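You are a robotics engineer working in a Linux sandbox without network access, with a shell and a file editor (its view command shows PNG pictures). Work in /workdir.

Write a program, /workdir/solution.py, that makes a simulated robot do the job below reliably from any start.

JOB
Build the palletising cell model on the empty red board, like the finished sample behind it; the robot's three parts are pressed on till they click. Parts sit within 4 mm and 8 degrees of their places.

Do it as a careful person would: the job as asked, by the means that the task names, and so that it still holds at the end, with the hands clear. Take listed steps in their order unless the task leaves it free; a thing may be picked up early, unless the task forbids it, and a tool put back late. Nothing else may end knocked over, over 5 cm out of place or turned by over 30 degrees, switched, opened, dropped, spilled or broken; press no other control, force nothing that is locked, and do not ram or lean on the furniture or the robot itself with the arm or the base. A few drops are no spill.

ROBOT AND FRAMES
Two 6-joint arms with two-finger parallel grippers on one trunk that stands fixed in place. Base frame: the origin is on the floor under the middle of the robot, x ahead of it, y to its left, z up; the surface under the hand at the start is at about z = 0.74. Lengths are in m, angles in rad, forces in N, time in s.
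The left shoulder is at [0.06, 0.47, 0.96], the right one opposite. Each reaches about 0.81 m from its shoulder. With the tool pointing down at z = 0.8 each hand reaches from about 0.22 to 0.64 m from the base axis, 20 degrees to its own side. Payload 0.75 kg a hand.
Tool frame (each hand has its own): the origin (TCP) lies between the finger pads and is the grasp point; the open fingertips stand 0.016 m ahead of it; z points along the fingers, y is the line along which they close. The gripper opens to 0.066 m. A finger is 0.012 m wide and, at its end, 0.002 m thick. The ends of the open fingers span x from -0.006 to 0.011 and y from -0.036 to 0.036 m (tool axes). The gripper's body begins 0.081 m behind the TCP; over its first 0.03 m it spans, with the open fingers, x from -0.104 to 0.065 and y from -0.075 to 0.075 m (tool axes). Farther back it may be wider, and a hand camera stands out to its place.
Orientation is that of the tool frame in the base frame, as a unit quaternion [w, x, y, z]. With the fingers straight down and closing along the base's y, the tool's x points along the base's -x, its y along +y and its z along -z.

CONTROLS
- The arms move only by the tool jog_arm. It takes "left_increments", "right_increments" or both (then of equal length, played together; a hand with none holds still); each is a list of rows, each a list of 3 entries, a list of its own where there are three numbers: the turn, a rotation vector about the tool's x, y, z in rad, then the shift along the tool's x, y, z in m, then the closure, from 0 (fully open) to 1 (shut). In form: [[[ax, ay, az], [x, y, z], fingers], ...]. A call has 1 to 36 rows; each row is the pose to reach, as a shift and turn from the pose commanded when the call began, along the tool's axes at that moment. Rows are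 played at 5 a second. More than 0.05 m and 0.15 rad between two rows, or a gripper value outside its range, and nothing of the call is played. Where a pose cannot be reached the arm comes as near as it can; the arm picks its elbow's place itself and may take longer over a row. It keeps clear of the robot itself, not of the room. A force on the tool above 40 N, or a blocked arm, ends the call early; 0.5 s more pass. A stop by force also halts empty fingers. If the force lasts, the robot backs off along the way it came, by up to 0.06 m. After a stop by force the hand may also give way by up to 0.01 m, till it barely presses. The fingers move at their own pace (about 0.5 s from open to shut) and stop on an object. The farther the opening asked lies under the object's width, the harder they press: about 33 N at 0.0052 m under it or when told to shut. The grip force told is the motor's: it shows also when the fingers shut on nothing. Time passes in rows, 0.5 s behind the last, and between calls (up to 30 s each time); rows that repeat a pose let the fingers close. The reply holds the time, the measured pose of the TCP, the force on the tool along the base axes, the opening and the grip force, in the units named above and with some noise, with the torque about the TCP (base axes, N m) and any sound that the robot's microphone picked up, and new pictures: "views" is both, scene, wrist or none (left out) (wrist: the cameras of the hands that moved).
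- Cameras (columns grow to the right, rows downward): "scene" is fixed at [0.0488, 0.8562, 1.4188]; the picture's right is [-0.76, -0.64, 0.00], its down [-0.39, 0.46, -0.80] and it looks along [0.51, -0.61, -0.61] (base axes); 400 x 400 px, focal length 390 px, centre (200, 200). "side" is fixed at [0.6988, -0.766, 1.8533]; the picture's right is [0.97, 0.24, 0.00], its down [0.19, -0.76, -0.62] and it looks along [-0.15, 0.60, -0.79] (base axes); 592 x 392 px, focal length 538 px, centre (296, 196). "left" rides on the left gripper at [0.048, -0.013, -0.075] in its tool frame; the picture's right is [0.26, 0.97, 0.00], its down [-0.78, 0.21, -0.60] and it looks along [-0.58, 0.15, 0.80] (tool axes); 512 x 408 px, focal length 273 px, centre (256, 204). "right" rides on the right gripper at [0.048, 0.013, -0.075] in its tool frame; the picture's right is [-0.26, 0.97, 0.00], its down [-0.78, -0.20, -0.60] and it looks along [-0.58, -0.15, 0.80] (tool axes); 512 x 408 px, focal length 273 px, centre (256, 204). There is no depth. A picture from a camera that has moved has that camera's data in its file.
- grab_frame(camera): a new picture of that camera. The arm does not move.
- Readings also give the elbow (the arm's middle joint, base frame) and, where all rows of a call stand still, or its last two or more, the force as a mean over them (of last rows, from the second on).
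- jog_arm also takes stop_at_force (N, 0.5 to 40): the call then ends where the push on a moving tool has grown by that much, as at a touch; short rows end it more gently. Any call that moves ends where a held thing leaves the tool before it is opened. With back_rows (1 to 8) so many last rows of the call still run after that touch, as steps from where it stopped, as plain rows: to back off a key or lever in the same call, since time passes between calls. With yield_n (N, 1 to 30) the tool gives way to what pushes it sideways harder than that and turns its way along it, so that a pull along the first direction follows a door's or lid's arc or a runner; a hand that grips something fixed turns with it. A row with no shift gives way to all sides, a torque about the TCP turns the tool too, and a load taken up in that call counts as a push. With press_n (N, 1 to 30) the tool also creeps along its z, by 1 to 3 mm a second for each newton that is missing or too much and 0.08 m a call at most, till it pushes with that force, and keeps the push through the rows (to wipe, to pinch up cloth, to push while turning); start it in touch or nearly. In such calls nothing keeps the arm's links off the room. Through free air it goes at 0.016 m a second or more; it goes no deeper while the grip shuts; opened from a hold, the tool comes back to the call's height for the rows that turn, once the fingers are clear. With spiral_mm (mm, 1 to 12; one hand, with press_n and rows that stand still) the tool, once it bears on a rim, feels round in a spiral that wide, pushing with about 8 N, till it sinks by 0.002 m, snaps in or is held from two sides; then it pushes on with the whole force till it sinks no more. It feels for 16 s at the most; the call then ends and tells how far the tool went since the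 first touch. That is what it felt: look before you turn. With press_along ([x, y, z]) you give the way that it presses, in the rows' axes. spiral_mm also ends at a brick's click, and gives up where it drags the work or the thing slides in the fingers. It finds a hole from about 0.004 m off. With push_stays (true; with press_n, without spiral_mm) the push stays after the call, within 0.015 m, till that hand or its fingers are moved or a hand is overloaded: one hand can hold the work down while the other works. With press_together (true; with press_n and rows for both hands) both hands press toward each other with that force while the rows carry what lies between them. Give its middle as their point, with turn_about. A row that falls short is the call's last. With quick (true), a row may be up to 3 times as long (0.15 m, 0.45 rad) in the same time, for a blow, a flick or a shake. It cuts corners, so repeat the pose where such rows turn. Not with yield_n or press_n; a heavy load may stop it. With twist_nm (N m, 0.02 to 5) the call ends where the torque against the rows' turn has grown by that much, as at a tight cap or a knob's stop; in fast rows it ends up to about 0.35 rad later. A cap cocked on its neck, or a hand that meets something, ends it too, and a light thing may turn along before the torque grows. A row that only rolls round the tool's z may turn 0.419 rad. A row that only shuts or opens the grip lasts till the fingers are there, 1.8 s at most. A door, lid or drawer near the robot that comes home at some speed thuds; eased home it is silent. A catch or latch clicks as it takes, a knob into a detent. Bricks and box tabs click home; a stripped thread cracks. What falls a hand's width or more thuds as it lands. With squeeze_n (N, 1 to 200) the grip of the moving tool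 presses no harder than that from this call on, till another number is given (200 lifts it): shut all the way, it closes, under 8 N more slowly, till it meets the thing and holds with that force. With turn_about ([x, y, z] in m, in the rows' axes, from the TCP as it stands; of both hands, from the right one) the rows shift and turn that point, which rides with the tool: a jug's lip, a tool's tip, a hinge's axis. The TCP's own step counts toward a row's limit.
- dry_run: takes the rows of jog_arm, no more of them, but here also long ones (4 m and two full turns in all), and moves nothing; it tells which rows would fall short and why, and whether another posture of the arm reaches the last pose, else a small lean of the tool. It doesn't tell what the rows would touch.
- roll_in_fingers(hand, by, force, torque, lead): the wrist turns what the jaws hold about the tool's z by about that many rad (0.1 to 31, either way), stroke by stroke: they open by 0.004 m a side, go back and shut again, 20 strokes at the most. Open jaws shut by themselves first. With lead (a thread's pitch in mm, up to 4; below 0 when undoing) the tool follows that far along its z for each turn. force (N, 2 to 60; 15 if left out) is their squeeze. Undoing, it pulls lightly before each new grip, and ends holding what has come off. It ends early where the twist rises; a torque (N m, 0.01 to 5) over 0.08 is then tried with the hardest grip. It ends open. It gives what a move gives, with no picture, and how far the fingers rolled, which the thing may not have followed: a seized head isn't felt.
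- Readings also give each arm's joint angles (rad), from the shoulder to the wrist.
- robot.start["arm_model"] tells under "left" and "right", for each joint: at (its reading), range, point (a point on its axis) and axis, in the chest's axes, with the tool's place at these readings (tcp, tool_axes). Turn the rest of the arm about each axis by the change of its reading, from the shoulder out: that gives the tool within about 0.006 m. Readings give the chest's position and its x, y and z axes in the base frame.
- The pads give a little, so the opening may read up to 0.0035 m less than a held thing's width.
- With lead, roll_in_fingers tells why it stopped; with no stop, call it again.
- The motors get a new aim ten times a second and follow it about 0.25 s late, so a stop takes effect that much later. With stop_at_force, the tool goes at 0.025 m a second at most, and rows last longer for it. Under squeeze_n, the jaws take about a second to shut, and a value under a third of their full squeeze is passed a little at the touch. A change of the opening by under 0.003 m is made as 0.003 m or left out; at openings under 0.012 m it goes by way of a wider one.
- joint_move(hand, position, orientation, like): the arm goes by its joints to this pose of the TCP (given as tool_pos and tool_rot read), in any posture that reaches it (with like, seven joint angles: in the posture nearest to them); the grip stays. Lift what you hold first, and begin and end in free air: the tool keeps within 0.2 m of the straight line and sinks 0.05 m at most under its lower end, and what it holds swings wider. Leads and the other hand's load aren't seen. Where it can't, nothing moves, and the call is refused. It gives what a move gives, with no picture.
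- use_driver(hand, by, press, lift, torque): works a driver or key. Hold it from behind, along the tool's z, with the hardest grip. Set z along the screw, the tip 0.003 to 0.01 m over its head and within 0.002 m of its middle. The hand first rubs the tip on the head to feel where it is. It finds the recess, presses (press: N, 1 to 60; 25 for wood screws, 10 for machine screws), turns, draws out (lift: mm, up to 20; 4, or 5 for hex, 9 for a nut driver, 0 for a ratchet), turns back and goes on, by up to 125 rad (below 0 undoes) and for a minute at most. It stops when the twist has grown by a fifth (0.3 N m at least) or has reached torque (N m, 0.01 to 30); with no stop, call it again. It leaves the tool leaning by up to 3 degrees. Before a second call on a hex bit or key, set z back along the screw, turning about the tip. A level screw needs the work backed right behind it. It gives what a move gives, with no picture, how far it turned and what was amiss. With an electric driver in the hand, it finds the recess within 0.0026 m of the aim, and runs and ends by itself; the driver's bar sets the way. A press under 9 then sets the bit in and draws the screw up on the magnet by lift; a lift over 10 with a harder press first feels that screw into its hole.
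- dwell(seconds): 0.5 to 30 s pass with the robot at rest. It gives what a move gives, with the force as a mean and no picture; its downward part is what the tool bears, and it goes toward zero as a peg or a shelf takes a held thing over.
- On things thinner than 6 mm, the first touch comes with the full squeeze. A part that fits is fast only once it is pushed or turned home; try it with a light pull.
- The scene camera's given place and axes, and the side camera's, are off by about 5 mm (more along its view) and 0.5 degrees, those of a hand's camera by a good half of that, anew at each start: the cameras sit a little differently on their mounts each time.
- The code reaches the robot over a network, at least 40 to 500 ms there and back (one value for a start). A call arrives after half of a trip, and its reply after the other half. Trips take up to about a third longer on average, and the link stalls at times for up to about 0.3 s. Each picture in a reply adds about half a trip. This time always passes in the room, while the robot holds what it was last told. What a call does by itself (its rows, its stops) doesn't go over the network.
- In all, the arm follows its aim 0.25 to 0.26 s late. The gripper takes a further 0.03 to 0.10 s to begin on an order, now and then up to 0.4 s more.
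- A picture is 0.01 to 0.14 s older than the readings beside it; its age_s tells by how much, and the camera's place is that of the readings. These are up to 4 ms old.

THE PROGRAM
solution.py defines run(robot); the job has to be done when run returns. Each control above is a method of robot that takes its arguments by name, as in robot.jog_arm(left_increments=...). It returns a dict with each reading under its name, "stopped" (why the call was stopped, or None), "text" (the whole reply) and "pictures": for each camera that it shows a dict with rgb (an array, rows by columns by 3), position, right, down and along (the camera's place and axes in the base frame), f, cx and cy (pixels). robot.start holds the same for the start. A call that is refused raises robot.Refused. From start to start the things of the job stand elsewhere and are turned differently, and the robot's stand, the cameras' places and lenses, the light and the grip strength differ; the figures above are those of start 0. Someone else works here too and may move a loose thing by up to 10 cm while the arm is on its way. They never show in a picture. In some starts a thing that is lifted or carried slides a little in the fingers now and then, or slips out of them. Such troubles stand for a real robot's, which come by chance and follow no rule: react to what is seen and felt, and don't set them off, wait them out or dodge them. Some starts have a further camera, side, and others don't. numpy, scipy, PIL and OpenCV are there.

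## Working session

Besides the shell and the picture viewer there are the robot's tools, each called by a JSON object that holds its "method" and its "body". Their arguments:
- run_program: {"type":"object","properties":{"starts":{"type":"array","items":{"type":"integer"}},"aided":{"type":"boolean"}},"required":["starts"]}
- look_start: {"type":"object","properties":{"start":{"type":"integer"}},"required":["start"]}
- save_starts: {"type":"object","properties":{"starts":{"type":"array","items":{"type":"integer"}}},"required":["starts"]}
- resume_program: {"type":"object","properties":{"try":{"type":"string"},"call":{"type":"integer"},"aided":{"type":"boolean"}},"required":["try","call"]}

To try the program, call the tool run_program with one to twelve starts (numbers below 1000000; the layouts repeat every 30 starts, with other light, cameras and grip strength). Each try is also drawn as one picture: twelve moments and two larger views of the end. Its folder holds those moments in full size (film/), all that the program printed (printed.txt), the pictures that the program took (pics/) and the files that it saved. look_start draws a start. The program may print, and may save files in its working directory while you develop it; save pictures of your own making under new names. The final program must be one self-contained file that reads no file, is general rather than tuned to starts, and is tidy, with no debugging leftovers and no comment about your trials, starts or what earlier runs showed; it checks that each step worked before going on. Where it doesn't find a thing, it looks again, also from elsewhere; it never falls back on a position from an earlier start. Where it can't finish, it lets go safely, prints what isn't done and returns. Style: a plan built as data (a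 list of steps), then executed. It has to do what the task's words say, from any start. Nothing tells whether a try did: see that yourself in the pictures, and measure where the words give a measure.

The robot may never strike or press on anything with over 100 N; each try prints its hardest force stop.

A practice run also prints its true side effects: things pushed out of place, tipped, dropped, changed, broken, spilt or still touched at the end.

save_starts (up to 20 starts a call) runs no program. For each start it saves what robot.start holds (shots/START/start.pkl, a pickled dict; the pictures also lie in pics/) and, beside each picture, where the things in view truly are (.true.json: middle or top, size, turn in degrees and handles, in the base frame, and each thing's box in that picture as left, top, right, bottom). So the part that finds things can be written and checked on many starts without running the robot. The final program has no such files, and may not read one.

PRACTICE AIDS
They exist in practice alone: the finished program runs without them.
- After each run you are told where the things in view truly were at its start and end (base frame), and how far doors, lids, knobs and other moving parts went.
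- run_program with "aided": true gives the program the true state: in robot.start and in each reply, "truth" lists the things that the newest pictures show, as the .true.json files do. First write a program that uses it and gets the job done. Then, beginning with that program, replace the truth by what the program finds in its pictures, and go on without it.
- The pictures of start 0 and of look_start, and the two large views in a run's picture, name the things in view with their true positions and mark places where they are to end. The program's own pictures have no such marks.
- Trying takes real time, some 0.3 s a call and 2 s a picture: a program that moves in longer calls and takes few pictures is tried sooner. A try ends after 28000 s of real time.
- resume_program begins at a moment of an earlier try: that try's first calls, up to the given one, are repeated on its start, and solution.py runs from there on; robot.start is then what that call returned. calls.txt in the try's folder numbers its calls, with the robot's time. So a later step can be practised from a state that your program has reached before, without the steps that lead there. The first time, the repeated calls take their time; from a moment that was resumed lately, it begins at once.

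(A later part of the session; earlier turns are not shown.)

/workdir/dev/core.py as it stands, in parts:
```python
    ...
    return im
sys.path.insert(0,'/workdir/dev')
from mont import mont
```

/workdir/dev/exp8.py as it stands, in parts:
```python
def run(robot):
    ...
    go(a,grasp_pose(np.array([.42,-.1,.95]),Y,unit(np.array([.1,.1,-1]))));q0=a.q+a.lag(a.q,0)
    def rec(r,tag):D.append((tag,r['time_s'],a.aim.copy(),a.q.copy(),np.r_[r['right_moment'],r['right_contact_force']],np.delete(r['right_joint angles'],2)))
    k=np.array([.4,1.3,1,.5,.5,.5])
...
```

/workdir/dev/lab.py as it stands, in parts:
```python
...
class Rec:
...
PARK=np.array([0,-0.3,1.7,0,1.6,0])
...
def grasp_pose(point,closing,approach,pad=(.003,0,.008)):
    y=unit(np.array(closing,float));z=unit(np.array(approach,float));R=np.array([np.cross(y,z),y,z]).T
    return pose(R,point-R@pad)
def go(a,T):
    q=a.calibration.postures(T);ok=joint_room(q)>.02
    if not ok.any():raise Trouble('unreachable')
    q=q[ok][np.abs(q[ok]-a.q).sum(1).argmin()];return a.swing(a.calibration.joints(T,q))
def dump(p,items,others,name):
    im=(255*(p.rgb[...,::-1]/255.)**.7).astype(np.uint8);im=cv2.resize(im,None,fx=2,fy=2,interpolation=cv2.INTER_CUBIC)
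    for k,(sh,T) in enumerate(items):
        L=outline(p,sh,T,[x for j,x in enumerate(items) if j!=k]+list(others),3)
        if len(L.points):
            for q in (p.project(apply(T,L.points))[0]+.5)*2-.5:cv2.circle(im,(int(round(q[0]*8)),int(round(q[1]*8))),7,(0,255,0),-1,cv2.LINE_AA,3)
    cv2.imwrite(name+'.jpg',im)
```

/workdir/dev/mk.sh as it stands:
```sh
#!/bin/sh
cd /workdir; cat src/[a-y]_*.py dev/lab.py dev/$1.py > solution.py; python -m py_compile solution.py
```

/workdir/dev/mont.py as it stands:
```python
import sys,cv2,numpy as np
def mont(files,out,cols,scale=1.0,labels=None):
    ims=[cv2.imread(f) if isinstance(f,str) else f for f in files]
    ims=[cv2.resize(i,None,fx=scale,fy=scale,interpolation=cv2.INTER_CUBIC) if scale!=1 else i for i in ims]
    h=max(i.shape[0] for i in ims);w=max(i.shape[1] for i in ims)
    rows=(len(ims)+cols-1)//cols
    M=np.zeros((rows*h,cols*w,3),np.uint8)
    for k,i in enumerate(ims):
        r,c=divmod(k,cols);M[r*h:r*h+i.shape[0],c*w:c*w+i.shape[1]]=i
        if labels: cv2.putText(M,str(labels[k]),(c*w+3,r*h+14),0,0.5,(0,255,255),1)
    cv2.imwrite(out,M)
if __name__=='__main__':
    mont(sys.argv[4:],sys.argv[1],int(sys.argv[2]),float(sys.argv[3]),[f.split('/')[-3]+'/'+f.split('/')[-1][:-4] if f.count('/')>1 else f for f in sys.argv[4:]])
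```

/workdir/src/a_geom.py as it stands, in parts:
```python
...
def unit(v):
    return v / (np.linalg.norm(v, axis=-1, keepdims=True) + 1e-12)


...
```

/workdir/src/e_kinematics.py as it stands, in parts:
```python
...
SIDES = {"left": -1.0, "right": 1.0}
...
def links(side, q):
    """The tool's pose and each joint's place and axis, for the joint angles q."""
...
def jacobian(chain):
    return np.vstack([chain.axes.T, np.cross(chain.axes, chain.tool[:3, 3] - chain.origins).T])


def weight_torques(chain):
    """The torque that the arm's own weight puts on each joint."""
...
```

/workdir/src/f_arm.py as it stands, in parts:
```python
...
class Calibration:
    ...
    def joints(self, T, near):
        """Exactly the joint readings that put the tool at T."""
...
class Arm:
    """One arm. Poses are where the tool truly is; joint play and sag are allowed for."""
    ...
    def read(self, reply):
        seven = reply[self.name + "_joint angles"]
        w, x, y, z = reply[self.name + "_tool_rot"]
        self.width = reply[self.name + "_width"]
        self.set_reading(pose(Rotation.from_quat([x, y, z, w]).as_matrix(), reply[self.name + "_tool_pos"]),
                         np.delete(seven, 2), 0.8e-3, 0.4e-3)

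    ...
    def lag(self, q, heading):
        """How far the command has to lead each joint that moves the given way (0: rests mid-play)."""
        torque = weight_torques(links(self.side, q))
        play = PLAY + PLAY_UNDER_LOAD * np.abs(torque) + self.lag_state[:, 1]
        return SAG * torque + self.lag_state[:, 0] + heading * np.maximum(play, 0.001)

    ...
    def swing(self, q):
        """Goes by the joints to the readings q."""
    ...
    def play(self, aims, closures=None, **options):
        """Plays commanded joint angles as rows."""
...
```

View /workdir/view/a.png

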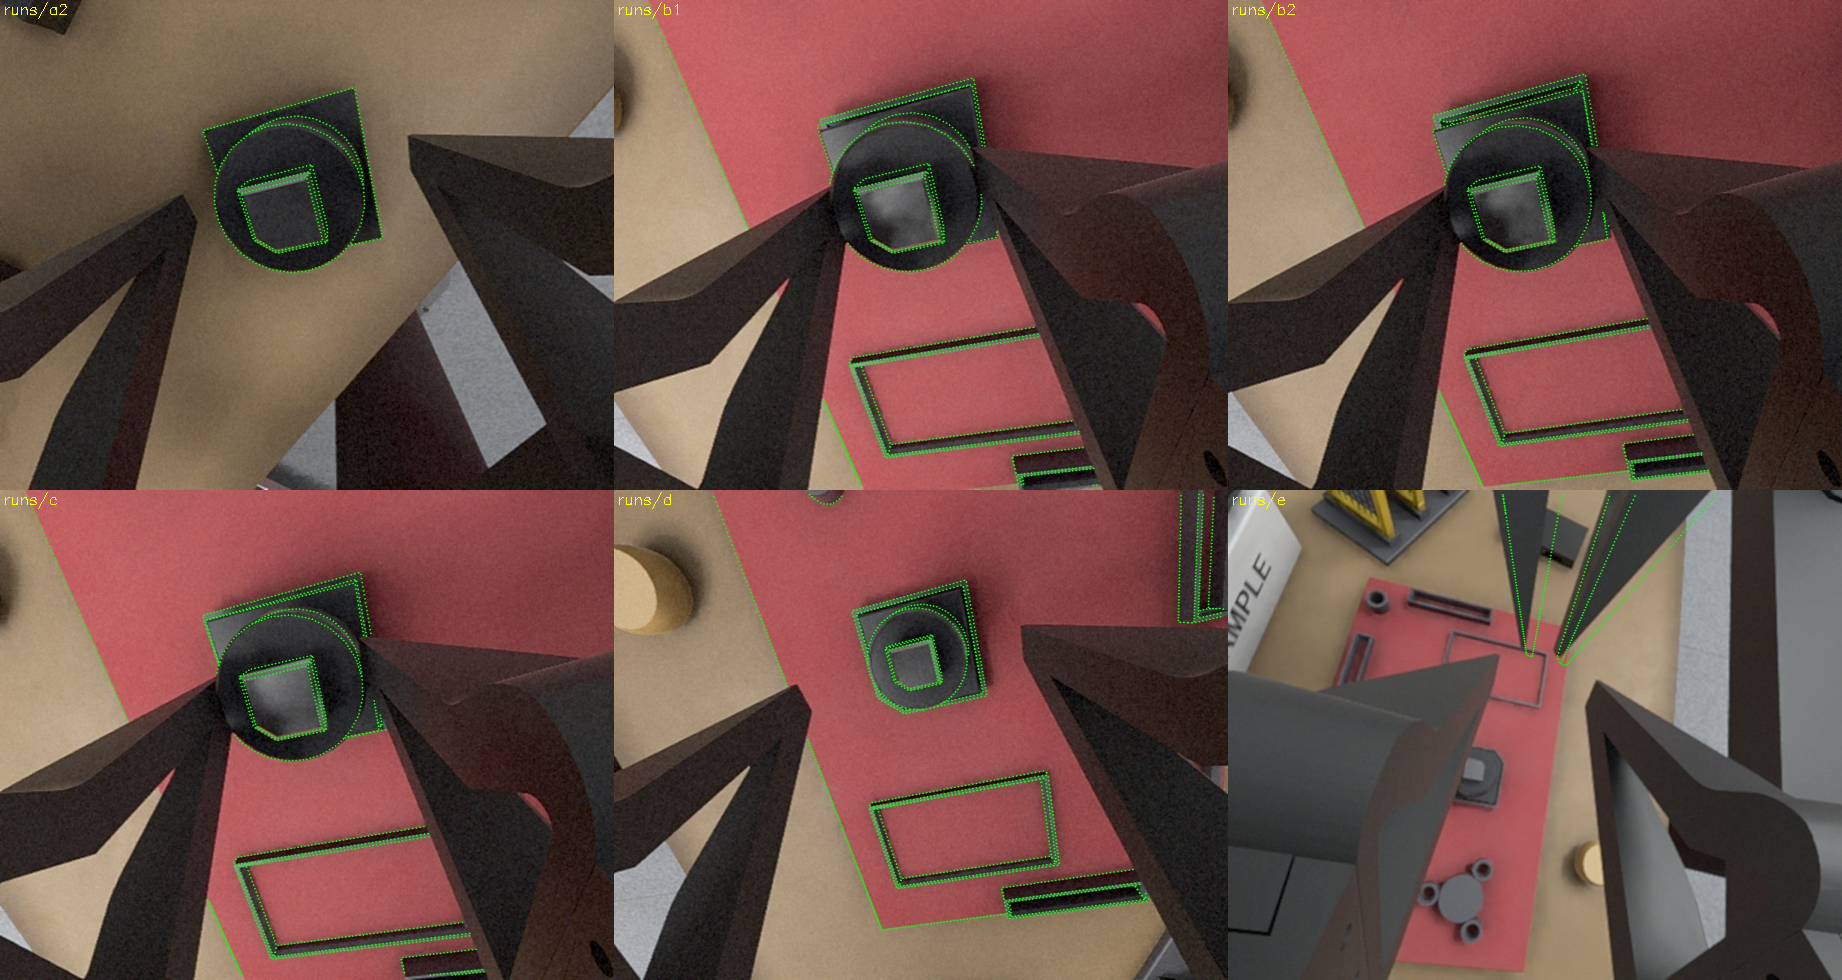

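```bash
cd /workdir; export OMP_NUM_THREADS=1 OPENBLAS_NUM_THREADS=1
cat > /tmp/a.py <<'E'
import sys,re,ast;sys.path.insert(0,'/workdir/dev')
from core import *
txt=open('runs/013_start1/calls.log').read().split('--- ')[1:];D=[]
class R:pass
for c in txt[2:]:
    r={m[0]:ast.literal_eval(m[1]) for m in re.findall(r'^([a-z_ ]+): (\[[-\d., e]+\]|[-\d.]+)$',c,re.M)}
    rb=R();rb.start=r;a=Arm(rb,'right');D.append((r['time_s'],a.q,np.r_[r['right_moment'],r['right_contact_force']]))
k=np.array([.4,1.3,1,.5,.5,.5]);xs=np.r_[0,0:26:1.5,26:-26:-1.5,-26:26:1.5,[0]*5,[30]*3];print(len(xs),len(D))
A=xs[:,None]*k*1e-3;Q=np.array([d[1] for d in D]);t=np.array([d[0] for d in D]);tau=np.array([jacobian(links(1,d[1])).T@d[2] for d in D])
im=np.full((900,1000,3),255,np.uint8)
for j in range(6):
    y0=j*150+75;sc=70/np.abs(A[:,j]).max();cv2.line(im,(0,y0),(1500,y0),(200,200,200));cv2.putText(im,f'j{j} full {70/sc*1000:.0f} mrad',(5,y0+60),0,.5,(0,0,0))
    e=A[1:,j]-Q[1:,j]+Q[0,j];kp=np.polyfit(e,tau[1:,j],1);print(j,kp,np.std(tau[1:,j]-np.polyval(kp,e))/abs(kp[0])*1000,'centre',-kp[1]/kp[0]*1000,weight_torques(links(1,Q[0]))[j])
    for v,c in((A[:,j],(255,0,0)),(Q[:,j]-Q[0,j],(0,0,255)),(-tau[:,j]/abs(kp[0]),(0,160,0))):
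        for i in range(len(D)):cv2.circle(im,(10+i*10,int(y0-v[i]*sc)),2,c,-1)
cv2.imwrite('view/a.png',im);print(np.diff(t)[:10])
E
python /tmp/a.py
```

```text
97 97
0 [-77.55  -0.03] 3.896232895693823 centre -0.4480812264450232 0.0
1 [-52.3    0.26] 19.541118626917253 centre 4.929461776989976 9.38921106801747
2 [84.86 -0.15] 23.26699895332733 centre 1.789313078706124 5.005570839552492
3 [-26.59   0.  ] 5.054347468898786 centre 0.09421371342853356 0.12597112252943773
4 [-133.72   -0.2 ] 9.284806602807958 centre -1.5288646286163488 0.18772640023205606
5 [0.13 0.  ] 229.9295156934679 centre -7.415934782858895 0.005757787927916541
[1.1 1.  1.1 1.  1.1 1.2 1.1 1.1 1.  1.1]
```

View /workdir/view/a.png

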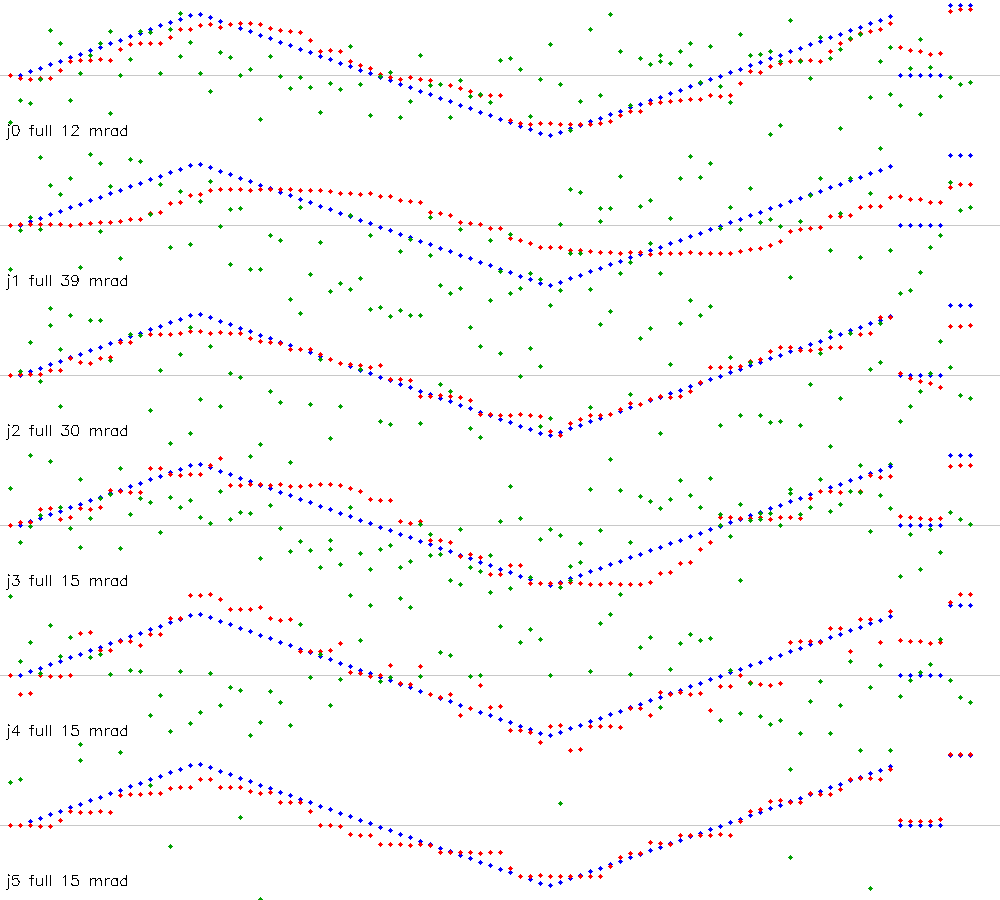

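```bash
cd /workdir; export OMP_NUM_THREADS=1; cat >> /tmp/a.py <<'E'
np.set_printoptions(precision=1,suppress=True,linewidth=200)
for i in list(range(30,56))+list(range(88,97)):print(i,xs[i],(Q[i]-Q[0]-A[i])*1000,'  tau',(tau[i]*10).round(0),D[i][2][3:])
E
python /tmp/a.py | tail -35
```

```text
30 9.5 [ 2.1  6.8  1.3  3.7  0.3 -1.8]   tau [ 2. 15. 11.  1.  1.  0.] [-1.1 -0.6 -3.2]
31 8.0 [ 0.8  8.7  0.7  4.7  1.  -4.2]   tau [ 5.  5. -6.  2. -6.  0.] [ 2.1  3.7 -0.7]
32 6.5 [ 1.6 10.3  0.3  5.5  1.9 -3.4]   tau [ 1. 19. 23.  1.  9. -0.] [-3.8 -3.7 -4.1]
33 5.0 [ 2.  11.2 -0.2  5.9  4.3 -2.7]   tau [ 2. 17. 11.  2.  1.  1.] [-0.7  0.  -3.3]
34 3.5 [ 0.9 13.   0.8  6.  -1.3 -3.9]   tau [ -4.  -3. -31.  -1. -23.   0.] [9.6 8.9 0.9]
35 2.0 [ 0.9 14.6  2.1  6.2 -0.6 -3.2]   tau [  1.  16.  -2.   2. -10.   1.] [ 3.1  3.7 -3.3]
36 0.5 [ 0.9 16.6  2.8  5.2 -0.6 -2.5]   tau [  5.   3. -24.   3. -20.   0.] [ 7.2  9.  -0.3]
37 -1.0 [ 0.5 17.2  4.9  5.8  0.4 -3.6]   tau [ 0. 24. 17.  1.  2.  0.] [-0.9 -0.8 -4.9]
38 -2.5 [ 0.5 19.3  0.6  6.6  3.2 -3. ]   tau [-0. 27. 18.  1.  1.  0.] [-0.9 -1.  -5.7]
39 -4.0 [ 0.9 18.9  2.   2.7  0.1 -2.1]   tau [  6.   8. -24.   2. -22.   0.] [ 8.   9.8 -1.1]
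40 -5.5 [ 1.7 20.5  3.3  3.1  0.8 -1.7]   tau [  4.   4. -22.   2. -19.   1.] [ 6.9  8.2 -0.6]
41 -7.0 [ 2.1 21.9 -2.1  4.2  5.3 -0.6]   tau [-3. 26. 18. -0.  0.  0.] [-0.5 -1.2 -5.7]
42 -8.5 [ 2.5 17.9 -0.5  0.9  0.1 -0.2]   tau [  1.  -2. -43.   1. -34.   0.] [12.8 13.5  0.9]
43 -10.0 [ 2.3 19.5  1.   1.7  0.3 -0.8]   tau [ 1. 18.  3.  2. -7.  1.] [ 1.8  2.3 -3.7]
44 -11.5 [ 2.7 20.4  2.2  2.1  1.6 -0.1]   tau [ 6. 20.  6.  3. -6.  0.] [ 0.9  2.5 -4.2]
45 -13.0 [ 2.9 18.5  3.3 -0.3 -2.1  0.7]   tau [  1.   1. -32.   0. -26.   0.] [10.  10.4  0.3]
46 -14.5 [ 3.  19.7  3.7  0.9  0.1  1.3]   tau [ 3. 30. 20.  2.  1.  0.] [-1.1 -0.3 -6.3]
47 -16.0 [ 2.9 21.3 -1.   1.1  5.8  1.9]   tau [ 3. 35. 23.  3.  0.  0.] [-0.9 -0.2 -7.4]
48 -17.5 [ 3.5 21.   0.4 -1.9  1.8  2.8]   tau [  4.   4. -27.   2. -24.   0.] [ 9.  10.1 -0.1]
49 -19.0 [ 4.1 22.5  1.7 -1.2  2.7  3.5]   tau [ -2.  14.  -8.  -0. -14.   0.] [ 5.1  4.6 -2.7]
50 -20.5 [ 0.4 19.   3.3  1.6 -1.7  0.9]   tau [ -2.   3. -30.  -2. -25.  -0.] [10.2  9.6  0.3]
51 -22.0 [ 0.5 20.2  4.9  2.3 -0.9 -0. ]   tau [-1. 19.  1. -0. -9.  0.] [ 3.2  3.1 -3.8]
52 -23.5 [ 0.8 20.5  6.2 -0.7 -0.5  0.8]   tau [  6.  14. -10.   3. -13.   0.] [ 5.2  6.8 -1.9]
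53 -25.0 [ 1.6 20.2  7.4  0.  -2.   1.6]   tau [  1.  16.  -3.   1. -10.  -0.] [ 3.9  4.  -2.9]
54 -26.0 [ 2.  21.   1.7  0.5  2.   2. ]   tau [-4. 23. 16.  0.  0.  1.] [-0.2 -1.2 -5.1]
55 -24.5 [ 1.3 19.1 -1.3 -0.3  1.5  1.3]   tau [  1.  -0. -31.   1. -25.  -0.] [9.6 9.9 0.9]
88 25.0 [ -1.2 -17.2  -0.5  -2.1   1.2  -0.6]   tau [-4.  7. 32. -1. 22. -0.] [-8.  -9.5 -1.7]
89 0.0 [ 4.7 15.9  0.6  1.9  7.3  0.9]   tau [ 4. 20. 17.  3.  6.  0.] [-1.8 -0.6 -3.4]
90 0.0 [ 4.2 14.5 -1.6  1.7  7.1  0.8]   tau [-1. 19. 11.  1.  2.  0.] [ 0.4  0.2 -3.3]
91 0.0 [ 4.  14.  -2.9  1.3  7.1  0.8]   tau [ 5. 14.  6.  3. -1. -0.] [ 0.2  1.6 -2.4]
92 0.0 [ 3.5 12.8 -3.5  1.1  6.7  0.7]   tau [-1.  7. -1.  0. -3. -0.] [ 1.7  1.4 -1.1]
93 0.0 [ 3.7 12.4 -5.3  1.3  6.9  1.1]   tau [  3.   3. -12.   2. -10.   0.] [ 4.1  5.1 -0.1]
94 30.0 [ -1.1 -18.2  -9.2  -2.4   0.6   0. ]   tau [  0. -12.  -3.  -1.   2.  -0.] [-1.7 -1.8  1.9]
95 30.0 [ -0.8 -16.6  -9.1  -2.2   2.2   0.1]   tau [ 1. -4.  8. -0.  6.  0.] [-3.5 -3.3  0.4]
96 30.0 [ -0.8 -16.3  -8.8  -2.2   2.2   0.1]   tau [ 1. -5.  8. -0.  8.  0.] [-3.8 -3.7  0.7]
```

```bash
cd /workdir; cat > dev/exp8.py <<'E'
def run(robot):
    robot=Rec(robot);arms={h:Arm(robot,h) for h in SIDES};a=arms['right'];D=[];rng=np.random.default_rng(0)
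    l=arms['left'];T=l.tool;T[2,3]=1.1;l.swing(l.calibration.joints(T,l.q));l.swing(PARK)
    go(a,grasp_pose(np.array([.42,-.1,.95]),Y,unit(np.array([.1,.1,-1]))));q0=a.q.copy()
    k=np.array([9,32,18,10,12,10])*1e-3
    for i in range(200):
        a.play([a.q+a.lag(a.q,0)]*2);qa=a.q.copy();c=a.aim.copy()
        L=k*rng.uniform(-1,1,6);L=np.where(np.abs(qa-q0)>.015,-np.sign(qa-q0)*np.abs(L),L)
        mode=i%2
        a.play([c+L]*2 if mode==0 else [c+L*t for t in(.3,.5,.7,.85,1,1)]);D.append((mode,L,a.q-qa,qa,c))
    pickle.dump(D,open('d.pkl','wb'))
E
dev/mk.sh exp8
```

```text
(no output)
```

{"method": "run_program", "body": {"starts": [2]}}

```text
start 2: the program ran to its end; ended at 526 s after 403 calls; force stops 0; side effects: none; picture: runs/014_start2/film.png
truly, at the start (base frame, m): model board middle [0.509, 0.029, 0.755], turned -93.0 degrees; magazine post middle [0.533, 0.482, 0.798], turned -84.0 degrees; model fence middle [0.612, -0.196, 0.789], turned -1.0 degrees; magazine post middle [0.538, 0.434, 0.798], turned -84.0 degrees; model fence middle [0.61, -0.246, 0.789], turned -1.0 degrees; magazine post middle [0.543, 0.386, 0.798], turned -84.0 degrees; model fence middle [0.609, -0.296, 0.789], turned -1.0 degrees; model beacon middle [0.548, 0.338, 0.798], turned -84.0 degrees; model pallet middle [0.492, -0.218, 0.748], turned -98.0 degrees; model cabinet middle [0.329, 0.087, 0.783], turned -140.0 degrees; model wheel middle [0.57, 0.252, 0.752], turned 81.0 degrees; model wheel middle [0.493, 0.266, 0.752], turned -61.0 degrees; model wheel middle [0.674, 0.441, 0.752], turned -141.0 degrees; model wheel middle [0.342, 0.18, 0.752], turned -132.0 degrees; model wheel middle [0.369, 0.252, 0.752], turned 65.0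 degrees; robot base middle [0.428, -0.309, 0.763], turned 16.0 degrees
truly, at the end (base frame, m): model board middle [0.509, 0.029, 0.755], turned -93.0 degrees; magazine post middle [0.533, 0.482, 0.798], turned -84.0 degrees; model fence middle [0.612, -0.196, 0.789], turned -1.0 degrees; magazine post middle [0.538, 0.434, 0.798], turned -84.0 degrees; model fence middle [0.61, -0.246, 0.789], turned -1.0 degrees; magazine post middle [0.543, 0.386, 0.798], turned -84.0 degrees; model fence middle [0.609, -0.296, 0.789], turned -1.0 degrees; model beacon middle [0.548, 0.338, 0.798], turned -84.0 degrees; model pallet middle [0.492, -0.218, 0.748], turned -98.0 degrees; model cabinet middle [0.329, 0.087, 0.783], turned -140.0 degrees; model wheel middle [0.57, 0.252, 0.752], turned 81.0 degrees; model wheel middle [0.493, 0.266, 0.752], turned -61.0 degrees; model wheel middle [0.674, 0.441, 0.752], turned -141.0 degrees; model wheel middle [0.342, 0.18, 0.752], turned -132.0 degrees; model wheel middle [0.369, 0.252, 0.752], turned 65.0 degrees; robot base middle [0.428, -0.309, 0.763], turned 16.0 degrees
```

```bash
cd /workdir; d=$(ls -d runs/* | tail -1); cat > /tmp/a.py <<E
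import sys;sys.path.insert(0,'/workdir/dev')
from core import *
D=pickle.load(open('$d/d.pkl','rb'));L=np.array([d[1] for d in D])*1e3;M=np.array([d[2] for d in D])*1e3;R=np.array([b[3]-a[3]-a[2] for a,b in zip(D,D[1:])])*1e3
print('move during relax',R.mean(0),R.std(0))
im=np.full((660,1200,3),255,np.uint8)
for j in range(6):
    x0=j%3*400+200;y0=j//3*330+165;sc=190/np.abs(L[:,j]).max();cv2.line(im,(x0-190,y0),(x0+190,y0),(200,200,200));cv2.line(im,(x0-160,y0+160),(x0+160,y0-160),(200,200,200));cv2.putText(im,f'j{j} full {190/sc:.0f} mrad',(x0-190,y0-140),0,.5,(0,0,0))
    for i,d in enumerate(D):cv2.circle(im,(int(x0+L[i,j]*sc),int(y0-M[i,j]*sc)),2,(255,0,0) if d[0] else (0,0,255),-1)
cv2.imwrite('view/c.png',im)
E
python /tmp/a.py
```

```text
move during relax [-0.08 -0.12  0.34 -0.34  1.05 -0.22] [0.59 0.59 3.15 1.51 3.09 1.11]
```

View /workdir/view/c.png

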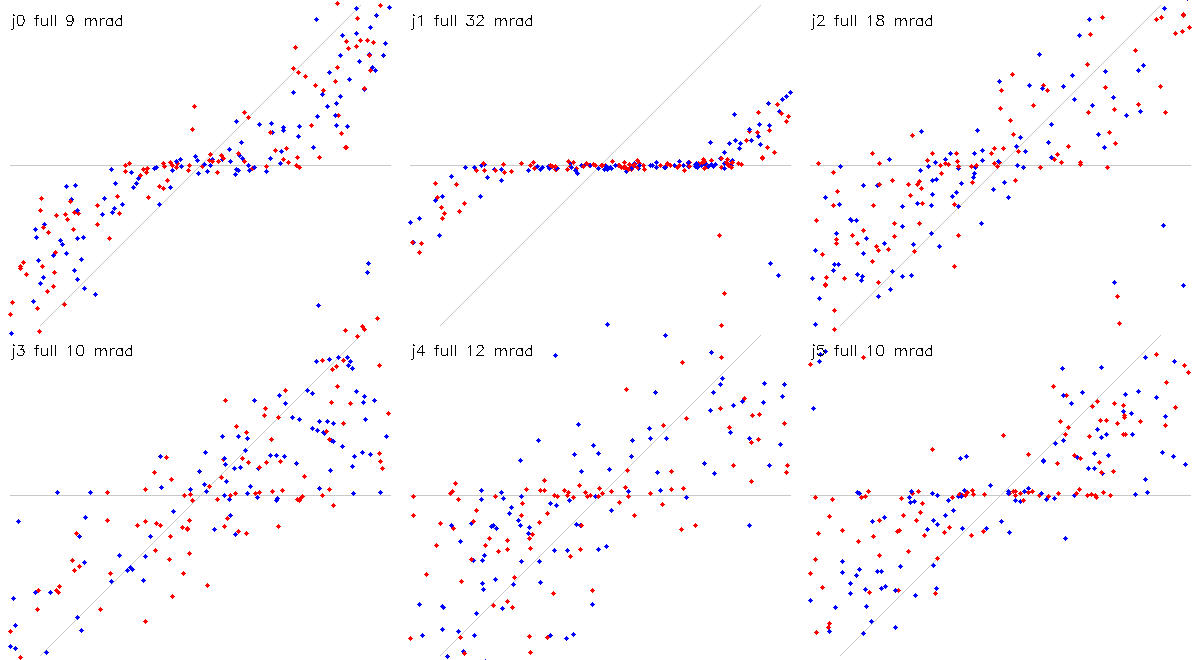

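```bash
cd /workdir; d=$(ls -d runs/* | tail -1); cat > /tmp/a.py <<E
import sys;sys.path.insert(0,'/workdir/dev')
from core import *
np.set_printoptions(precision=2,suppress=True,linewidth=200)
D=pickle.load(open('$d/d.pkl','rb'));L=np.array([d[1] for d in D])*1e3;M=np.array([d[2] for d in D])*1e3;QA=np.array([d[3] for d in D])*1e3;C=np.array([d[4] for d in D])*1e3
E=QA+M-C-L  # q-cmd after the move
E0=QA-C
res=[]
for j in range(6):
    ok=np.abs(M[:,j])>1.5;A=np.c_[np.ones(len(L)),np.sign(M[:,j]),L,E0-E0.mean(0)]
    c=np.linalg.lstsq(A[ok],E[ok,j],rcond=None)[0];r=np.where(ok,E[:,j]-A@c,0);res.append(r);print(j,ok.sum(),c,r[ok].std())
print(np.corrcoef(res))
R=np.array([b[3]-a[3]-a[2] for a,b in zip(D,D[1:])])*1e3;print(np.corrcoef(R.T))
J=jacobian(links(1,D[0][3]));print('cart relax',(R@J.T).std(0))
for i in range(20,36):print(L[i].round(0),M[i].round(1),R[i].round(1))
# error against commanded angle
for j in(0,2,3,4,5):
    ok=np.abs(M[:,j])>1.5;x=(C+L)[ok,j];y=E[ok,j]-np.polyval(np.polyfit(np.sign(M[ok,j]),E[ok,j],1),np.sign(M[ok,j]))
    per=np.geomspace(1,30,3000);S=np.abs(np.exp(2j*np.pi*x[None]/per[:,None])@y)/len(y)*2;print(j,per[S.argmax()],S.max(),y.std(),end=' | ')
    S=np.abs(np.exp(2j*np.pi*(QA+M)[ok,j][None]/per[:,None]).sum(1))/len(y);S[per>10]=0;print(per[S.argmax()],S.max())
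E
python /tmp/a.py
```

```text
0 118 [ 0.16  0.32 -0.39 -0.01  0.01  0.04 -0.    0.    1.26 -0.07 -0.02  0.08  0.08 -0.13] 1.3296125024280505
1 51 [24.59 -8.82  0.08 -0.41 -0.02 -0.03  0.04 -0.1   0.19  1.25 -0.41  0.13 -0.38 -0.41] 2.119240991881476
2 151 [ 6.3   2.14 -0.04  0.04 -0.46  0.01 -0.01 -0.05 -0.02  0.57  0.62 -0.03  0.11  0.29] 3.503823222722345
3 144 [ 0.38  1.6   0.08  0.01  0.01 -0.46 -0.04  0.02 -0.49 -0.03  0.17  0.46  0.16  0.02] 1.8457820890645174
4 142 [ 2.02  1.99  0.08 -0.06 -0.05  0.   -0.5   0.05 -0.5  -0.93 -0.01 -0.21  0.54  0.02] 2.726416930410665
5 119 [ 0.07  2.03  0.06 -0.01  0.01 -0.05 -0.02 -0.62  0.55 -0.06 -0.03  0.16  0.05  0.24] 1.8553222834756888
[[ 1.    0.08 -0.22 -0.22  0.1   0.21]
 [ 0.08  1.   -0.21 -0.16  0.25  0.08]
 [-0.22 -0.21  1.    0.07 -0.4  -0.08]
 [-0.22 -0.16  0.07  1.    0.02 -0.18]
 [ 0.1   0.25 -0.4   0.02  1.   -0.03]
 [ 0.21  0.08 -0.08 -0.18 -0.03  1.  ]]
[[ 1.    0.    0.1  -0.27 -0.06  0.4 ]
 [ 0.    1.   -0.31  0.05  0.36 -0.09]
 [ 0.1  -0.31  1.   -0.13 -0.78  0.01]
 [-0.27  0.05 -0.13  1.    0.01 -0.13]
 [-0.06  0.36 -0.78  0.01  1.   -0.04]
 [ 0.4  -0.09  0.01 -0.13 -0.04  1.  ]]
cart relax [2.04 1.69 1.04 0.39 0.44 0.91]
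[ -3.  -4. -17.   1.  -6.  -5.] [-0.5  0.4 -8.5  1.9 -2.8 -0.2] [-0.  -0.9  0.3  1.2 -0.4  0.4]
[  7. -18. -14.  -4.   2.   1.] [  4.   -0.7 -10.4  -3.2   3.4  -0.4] [ 0.2  0.3  5.3 -3.6 -5.   0.2]
[ 6.  4. -8. -2.  8.  3.] [ 0.3 -0.4 -5.6  2.  10.6 -0.1] [-0.4 -0.3 -0.4  1.7 -0.3 -0.1]
[ 8. -8.  2.  2.  8. -7.] [ 7.  -0.3  2.6 -2.1  5.6 -5. ] [-0.1 -0.9  5.8  2.1 -1.8 -0.1]
[ -2.  26. -16.   6.  -2.   7.] [ -0.1   5.5 -10.7  -0.   -0.    3.2] [-0.7 -0.3 -0.5  1.5 -0.1  0.2]
[ -9.  -9. -15.   3.  -5.   4.] [-7.9 -0.3 -3.7  1.4 -5.6  2. ] [ 0.1  0.3  1.7 -0.1 -1.6 -0.4]
[  8. -24.  13.  -9.  -3.  -1.] [ 4.4 -3.2  5.7 -9.9 -0.   0. ] [-1.9 -0.6  3.3  2.2 -2.5 -2. ]
[-0. 30. 10. -4. -6.  7.] [ 0.4 11.   1.7 -4.  -0.8  5.5] [-0.4  1.  -7.4  2.   7.1 -0.2]
[ 7. -1. -6. 10. -4. -6.] [ 5.8 -0.1 -0.   4.3 -8.9 -1.4] [ 0.2 -0.9  2.3  0.4 -2.4 -1.9]
[ -7. -20.   6.   9.  10.   5.] [-4.2 -5.3  7.4  5.   5.8  2.2] [-0.6 -0.2 -0.1 -0.4  2.1 -0.1]
[  6. -16. -13.   3.   5.  -7.] [  2.3   0.1 -18.2   4.2   8.3  -2.2] [ 0.4  0.4 -1.5  0.6  0.5 -1.5]
[ -2. -26.   2.   2.  -7.   1.] [-1.8 -5.3 -0.2 -0.2 -4.1 -2. ] [-0.2 -0.1 -0.1  1.8 -1.  -0.1]
[  0. -26.  17.   1. -12.   5.] [ 0.2 -9.  14.1 -1.3 -9.   0.1] [ 0.1 -0.4 -0.4  1.9 -0.2 -0.1]
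[ 9.  6. -6. -6.  4. -6.] [ 5.1  0.3 -6.5 -7.1  3.6 -1.2] [ 0.  -0.1 -1.8 -0.3  5.1 -2. ]
[-1.  7. 17. -9. -0.  5.] [ 0.1  0.3 12.4 -6.   0.4  4.7] [-0.  -0.7  0.  -2.5  1.5  0.5]
[ -6.  -7. -16.   5. -10.  -2.] [ -0.9  -0.6 -10.    4.8  -7.    0. ] [ 0.  -0.2 -0.3  1.6 -1.3 -0.1]
0 30.0 0.7443753235510034 1.6542316927578147 | 1.7590731089771126 0.3458440424304608
2 1.2418660221168023 1.889465670377561 4.7898938402590066 | 1.7471438426547004 0.40454518196981804
3 3.594039004781743 0.7848997675113405 2.3791888707808675 | 1.7511112487754592 0.6068767135599041
4 30.0 1.5911770546820583 3.904936674393012 | 1.7392359763150889 0.6296129439707331
5 4.207707658317278 0.966361267020634 2.7093143576699408 | 1.7550876640636048 0.5899041439180499
```

```bash
cd /workdir; cat > dev/exp8.py <<'E'
def run(robot):
    robot=Rec(robot);arms={h:Arm(robot,h) for h in SIDES};a=arms['right'];D=[];rng=np.random.default_rng(0)
    l=arms['left'];T=l.tool;T[2,3]=1.1;l.swing(l.calibration.joints(T,l.q));l.swing(PARK)
    go(a,grasp_pose(np.array([.57,-.47,.95]),Y,-Z));a.play([a.q+a.lag(a.q,0)]*2)
    def step(tw,n=1):
        r=robot.jog_arm(right_increments=[[list(map(float,tw[:3])),list(map(float,tw[3:])),0.]]*n);a.read(r);D.append((tw,a.q.copy(),np.r_[r['right_moment'],r['right_contact_force']],r['right_tool_pos']))
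    e=np.eye(6)
    for i in range(8):step(e[0]*0,1+i%3)
    for s in(1,-1):
        for i in range(20):step(s*e[3]*.00025)
    for s in(1,-1):
        for i in range(12):step(s*e[4]*.00025)
    for s in(1,-1):
        for i in range(12):step(s*e[1]*.001)
    for i in range(12):step(e[3]*.003*(-1)**i,2)
    pickle.dump(D,open('d.pkl','wb'))
E
dev/mk.sh exp8
```

```text
(no output)
```

{"method": "run_program", "body": {"starts": [2]}}

```text
start 2: the program ran to its end; ended at 107 s after 112 calls; force stops 0; side effects: none; picture: runs/015_start2/film.png
truly, at the start (base frame, m): model board middle [0.509, 0.029, 0.755], turned -93.0 degrees; magazine post middle [0.533, 0.482, 0.798], turned -84.0 degrees; model fence middle [0.612, -0.196, 0.789], turned -1.0 degrees; magazine post middle [0.538, 0.434, 0.798], turned -84.0 degrees; model fence middle [0.61, -0.246, 0.789], turned -1.0 degrees; magazine post middle [0.543, 0.386, 0.798], turned -84.0 degrees; model fence middle [0.609, -0.296, 0.789], turned -1.0 degrees; model beacon middle [0.548, 0.338, 0.798], turned -84.0 degrees; model pallet middle [0.492, -0.218, 0.748], turned -98.0 degrees; model cabinet middle [0.329, 0.087, 0.783], turned -140.0 degrees; model wheel middle [0.57, 0.252, 0.752], turned 81.0 degrees; model wheel middle [0.493, 0.266, 0.752], turned -61.0 degrees; model wheel middle [0.674, 0.441, 0.752], turned -141.0 degrees; model wheel middle [0.342, 0.18, 0.752], turned -132.0 degrees; model wheel middle [0.369, 0.252, 0.752], turned 65.0 degrees; robot base middle [0.428, -0.309, 0.763], turned 16.0 degrees
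truly, at the end (base frame, m): model board middle [0.509, 0.029, 0.755], turned -93.0 degrees; magazine post middle [0.533, 0.482, 0.798], turned -84.0 degrees; model fence middle [0.612, -0.196, 0.789], turned -1.0 degrees; magazine post middle [0.538, 0.434, 0.798], turned -84.0 degrees; model fence middle [0.61, -0.246, 0.789], turned -1.0 degrees; magazine post middle [0.543, 0.386, 0.798], turned -84.0 degrees; model fence middle [0.609, -0.296, 0.789], turned -1.0 degrees; model beacon middle [0.548, 0.338, 0.798], turned -84.0 degrees; model pallet middle [0.492, -0.218, 0.748], turned -98.0 degrees; model cabinet middle [0.329, 0.087, 0.783], turned -140.0 degrees; model wheel middle [0.57, 0.252, 0.752], turned 81.0 degrees; model wheel middle [0.493, 0.266, 0.752], turned -61.0 degrees; model wheel middle [0.674, 0.441, 0.752], turned -141.0 degrees; model wheel middle [0.342, 0.18, 0.752], turned -132.0 degrees; model wheel middle [0.369, 0.252, 0.752], turned 65.0 degrees; robot base middle [0.428, -0.309, 0.763], turned 16.0 degrees
```

```bash
cd /workdir; d=$(ls -d runs/* | tail -1); cat > /tmp/a.py <<E
import sys;sys.path.insert(0,'/workdir/dev')
from core import *
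np.set_printoptions(precision=1,suppress=True,linewidth=200)
D=pickle.load(open('$d/d.pkl','rb'));c=np.cumsum([d[0] for d in D],0)*1e3
for i,d in enumerate(D):
    if i%1==0 and not(30<i<44 or 62<i<72 or 86<i<96):print(i,c[i][[3,4,1]],(np.array(d[3])-D[0][3])*1e3,d[2][3:],(d[2][:3]*100).round().astype(int),((d[1]-D[0][1])*1e3)[[1,2,4]])
E
python /tmp/a.py | sed 's/  */ /g'
```

```text
0 [0. 0. 0.] [0. 0. 0.] [-2. 0.4 -2.6] [ 6 -29 -1] [0. 0. 0.]
1 [0. 0. 0.] [0. 0. 0.1] [-1.6 0.2 -2.2] [ 3 -31 -4] [ 0.5 -1.8 1.6]
2 [0. 0. 0.] [0. 0. 0.2] [5. 0.7 0.2] [ 5 -7 -3] [-0.1 -0.5 1.4]
3 [0. 0. 0.] [-0.1 0. 0.2] [5.3 0.5 0.7] [ 8 -5 1] [-0.2 -0.4 1.5]
4 [0. 0. 0.] [-0.2 0. 0.1] [4.8 0.3 1.2] [ 4 -2 -2] [-0.1 -0.3 1.6]
5 [0. 0. 0.] [-0.2 -0.1 0.1] [3.3 0.2 0.8] [ 7 -3 -1] [-0.1 -0.3 1.6]
6 [0. 0. 0.] [-0.3 -0.1 0.1] [ 3.4 -0.6 0.5] [ 1 -1 -2] [-0.1 -0.2 1.7]
7 [0. 0. 0.] [-0.3 -0.1 0.1] [4.2 0.5 0.8] [ 5 -5 2] [-0.9 0.3 1.6]
8 [0.2 0. 0. ] [-0.4 -0.1 0.2] [3.9 0.2 0.6] [ 6 -3 0] [-1. 0.4 1.7]
9 [0.5 0. 0. ] [-0.7 -0.1 -0.2] [11.6 -0.4 1.8] [4 3 3] [-1.2 2.2 1.6]
10 [0.8 0. 0. ] [-0.8 -0.1 -0.2] [ 9.8 -0.3 2. ] [2 6 1] [-1.2 2.3 1.7]
11 [1. 0. 0.] [-0.9 0. -0.3] [ 8.7 -0.2 2. ] [ 3 7 -1] [-1.7 3.6 1.3]
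12 [1.2 0. 0. ] [-2.4 0.2 -2. ] [12.5 -0.6 3.3] [ 6 27 -2] [-1.7 9.1 1.5]
13 [1.5 0. 0. ] [-2.5 0.3 -2.1] [ 8.4 -0.4 1.5] [ 2 16 1] [-1.7 9.2 1.6]
14 [1.8 0. 0. ] [-2.5 0.3 -2. ] [ 8.9 -0.3 0.8] [ 3 11 5] [-2.3 10.4 1.1]
15 [2. 0. 0.] [-2.5 0.4 -2. ] [ 7.8 -0.5 0.4] [ 2 13 2] [-2.3 10.4 1.1]
16 [2.3 0. 0. ] [-2.6 0.4 -2. ] [ 8.7 -0.2 -0.1] [ 3 11 0] [-3.2 11.5 -0.3]
17 [2.5 0. 0. ] [-2.6 0.4 -1.9] [ 6.2 -0.1 1.3] [ 5 11 -2] [-3.3 11.5 -0.2]
18 [2.8 0. 0. ] [-2.6 0.4 -1.9] [ 5.8 -0.5 0.9] [ 6 13 0] [-3.3 11.5 -0.2]
19 [3. 0. 0.] [-2.6 0.4 -1.8] [6.6 0.1 1.3] [ 5 12 -1] [-3.5 11.4 -0.2]
20 [3.3 0. 0. ] [-2.7 0.5 -1.8] [12.3 -1. 2.3] [ 1 33 -2] [-3.5 11.5 -0.1]
21 [3.5 0. 0. ] [-2.7 0.5 -1.8] [11.4 0. 2.5] [ 5 32 3] [-3.8 12.1 -0.3]
22 [3.8 0. 0. ] [-3.3 0.6 -2.8] [12.7 -0.1 3.3] [ 3 34 -1] [-4.1 16.2 -2.1]
23 [4. 0. 0.] [-3.5 0.5 -3.4] [14.1 0.4 3.5] [ 5 32 -3] [-4. 18.1 -3. ]
24 [4.3 0. 0. ] [-4.1 0.5 -4.1] [14.4 -0.6 1.6] [ 6 34 -2] [-4.9 21.5 -3.3]
25 [4.5 0. 0. ] [-4.1 0.5 -4.1] [15. -0.2 2. ] [ 7 38 -1] [-4.9 21.5 -3.3]
26 [4.8 0. 0. ] [-5.4 0.5 -6.3] [17.1 -0.5 1.9] [ 7 31 0] [-5.5 30.4 -6.9]
27 [5. 0. 0.] [-5.5 0.5 -6.3] [ 7.3 0.1 -1.2] [ 3 20 0] [-5.5 30.5 -6.8]
28 [4.8 0. 0. ] [-5.5 0.5 -6.1] [ 8.1 0.6 -1. ] [ 2 15 -3] [-6.2 30.6 -7.1]
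29 [4.5 0. 0. ] [-5.5 0.5 -5.9] [ 7.3 0.4 -0.3] [ 6 19 1] [-6.5 30.5 -7. ]
30 [4.3 0. 0. ] [-5.4 0.4 -5.7] [-1.1 0.2 -3.7] [ -1 -12 0] [-6.6 30.3 -7. ]
44 [0.8 0. 0. ] [-2. 0.5 1.5] [-11.5 -0.1 -5.1] [ -3 -30 2] [-8.6 9.2 -0.4]
45 [0.5 0. 0. ] [-0.7 0.5 4.7] [-13.6 0.1 -5.1] [ 1 -36 2] [-8.6 -1.4 4. ]
46 [0.2 0. 0. ] [-0.7 0.4 5.2] [-13.1 -0.3 -4.9] [ 4 -32 -1] [-8.2 -4.2 6.9]
47 [0. 0. 0.] [-0.6 0.3 5.3] [ 1.2 -0.7 1.2] [ 2 0 -1] [-8.2 -4.4 6.8]
48 [0. 0.2 0. ] [-0.6 0.3 5.2] [ 1.1 -0.7 1.9] [ 0 12 1] [-8.1 -4.3 6.8]
49 [0. 0.5 0. ] [-0.6 0.3 5.1] [2.4 0.3 2.4] [-1 11 0] [-8. -4.3 6.8]
50 [0. 0.8 0. ] [-0.7 0.4 5. ] [ 0.8 -0.1 1.4] [3 9 3] [-7.9 -4.1 6.8]
51 [0. 1. 0.] [-0.7 0.4 4.9] [ 0.9 -0.9 1.5] [ 3 14 -1] [-7.8 -4.1 6.8]
52 [0. 1.2 0. ] [-0.7 0.4 4.9] [1.1 0.3 0.6] [ 4 9 -1] [-7.8 -4.1 6.8]
53 [0. 1.5 0. ] [-0.7 0.4 4.8] [-8. -1.1 -1.9] [ 4 -13 1] [-7. -4.6 6.9]
54 [0. 1.8 0. ] [-0.6 0.5 4.9] [-7.1 -0.8 -1.8] [ 1 -12 3] [-7. -4.7 6.8]
55 [0. 2. 0.] [-0.6 0.9 4.9] [0.4 0. 1.2] [3 0 5] [-7. -4.7 6.8]
56 [0. 2.3 0. ] [-0.5 0.9 5.1] [ 0.2 -0.7 0.2] [1 0 2] [-7.2 -4.9 6.8]
57 [0. 2.5 0. ] [-0.6 1.2 4.9] [ 7. -0.4 4.2] [ 3 30 2] [-7. -4.7 6.8]
58 [0. 2.8 0. ] [-1. 1.3 3.7] [-1.3 -0.1 1.3] [ 0 18 4] [-6.7 -1.3 5.2]
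59 [0. 3. 0.] [-0.9 1.8 3.7] [-7.1 -0.8 -2.3] [2 0 2] [-6.7 -1.5 4.9]
60 [0. 2.8 0. ] [-0.8 1.9 3.9] [-7.1 0.5 -1.4] [3 2 0] [-6.9 -1.7 4.9]
61 [0. 2.5 0. ] [-0.7 1.9 4. ] [-6.9 -0.8 -1.9] [-1 2 -1] [-6.9 -1.8 4.8]
62 [0. 2.3 0. ] [-0.5 2. 4.2] [-9.5 0. -2.8] [ 2 -21 1] [-6.8 -2.7 4.9]
72 [0. 0. 1.] [-0.1 1.7 4.7] [-4.4 0.3 -0.9] [ 4 -5 -1] [-6.3 -4.9 5. ]
73 [0. 0. 2.] [-0.1 1.7 4.7] [-2.4 0.9 -0.8] [ 0 -6 -3] [-5.6 -6.6 6.8]
74 [0. 0. 3.] [0. 1.6 4.7] [-7.4 0.4 -3.4] [ 4 -28 2] [-5.6 -6.7 6.7]
75 [0. 0. 4.] [0. 1.5 4.8] [-6.6 -0.2 -2.9] [ 0 -27 -5] [-5.7 -6.8 6.7]
76 [0. 0. 5.] [0.1 1.5 4.9] [-5.9 1. -3. ] [ 2 -25 -4] [-5.8 -6.9 6.7]
77 [0. 0. 6.] [0. 1.6 4.8] [6.4 0.6 3.1] [ 5 -1 -4] [-5.7 -6.8 6.7]
78 [0. 0. 7.] [-1.9 0.9 5.3] [-12.5 0.3 -5.3] [ -4 -31 -2] [-5.6 -8.5 17.9]
79 [0. 0. 8.] [-1.3 0.6 5.7] [-14.3 0.3 -4.2] [ -7 -35 -4] [-5.5 -9.9 17.7]
80 [0. 0. 9.] [-1.2 0.5 5.8] [-13.1 0.6 -4.6] [ -5 -30 -3] [ -5.6 -10.1 17.4]
81 [ 0. 0. 10.] [-1. 0.4 5.9] [-11.8 0.4 -3.2] [ -5 -33 -4] [ -5. -11.8 18.4]
82 [ 0. 0. 11.] [-1. 0.3 6. ] [-11.2 0.9 -3.3] [ -8 -25 -4] [ -5.1 -11.9 18.4]
83 [ 0. 0. 12.] [-0.9 0.3 6.1] [-5.1 0.1 -1.4] [ -5 -12 -1] [ -5.2 -12. 18.4]
84 [ 0. 0. 11.] [-0.9 0.3 6.1] [-5.5 0. -1.2] [ 1 -10 0] [ -4.7 -13.3 18.8]
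85 [ 0. 0. 10.] [-0.9 0.3 6. ] [ 5.4 -0.6 4.1] [-7 29 -1] [ -4.5 -13.2 18.8]
86 [0. 0. 9.] [-0.9 0.3 5.9] [-4.2 0.7 0.1] [-3 -9 -3] [ -5. -11.9 18.3]
96 [3. 0. 0.] [-3. 0.6 -4.2] [14.3 0. 2.6] [ 4 31 -1] [-3.5 19.4 -7.3]
97 [0. 0. 0.] [-0.6 0.3 0.1] [-10.3 0.7 -4.2] [ 8 -33 -5] [-3.7 5.7 -4.7]
98 [3. 0. 0.] [-3.3 0.4 -4.3] [14.3 -0.1 2.6] [ 8 30 1] [-4.7 21.6 -7.4]
99 [0. 0. 0.] [-2.4 0.1 -2.6] [-8.8 0.1 -3.2] [ 2 -6 -3] [-5.1 16.7 -7. ]
100 [3. 0. 0.] [-2.4 0. -2.6] [14. 0.2 2. ] [ 7 24 -2] [-5.1 16.7 -7. ]
101 [0. 0. 0.] [-1.3 0.3 -0.9] [-9.6 -0.8 -4. ] [ 5 -30 0] [-5.3 11.6 -7. ]
102 [3. 0. 0.] [-1.2 0.3 -0.8] [9.2 1. 2.7] [7 9 2] [-5.4 11.5 -7. ]
103 [0. 0. 0.] [-1.1 0.4 0. ] [-9. 0.8 -5.3] [ 7 -32 -5] [-5.6 9.3 -5. ]
104 [3. 0. 0.] [-2.6 0.2 -2.2] [13.7 0.4 2.6] [ 4 35 -1] [-5.5 16.3 -5.3]
105 [0. 0. 0.] [-1. 0. 1.1] [-10.5 0.2 -4.7] [ 5 -34 -1] [-5.6 5.5 -2. ]
106 [3. 0. 0.] [-2.5 -0.1 -0.8] [13.9 -0.3 1.6] [ 5 30 -1] [-5.9 12.3 -2.1]
107 [0. 0. 0.] [-2. 0.2 -0.1] [-8.8 -0.5 -4.5] [ 5 -7 1] [-6.5 11.2 -2.2]
```

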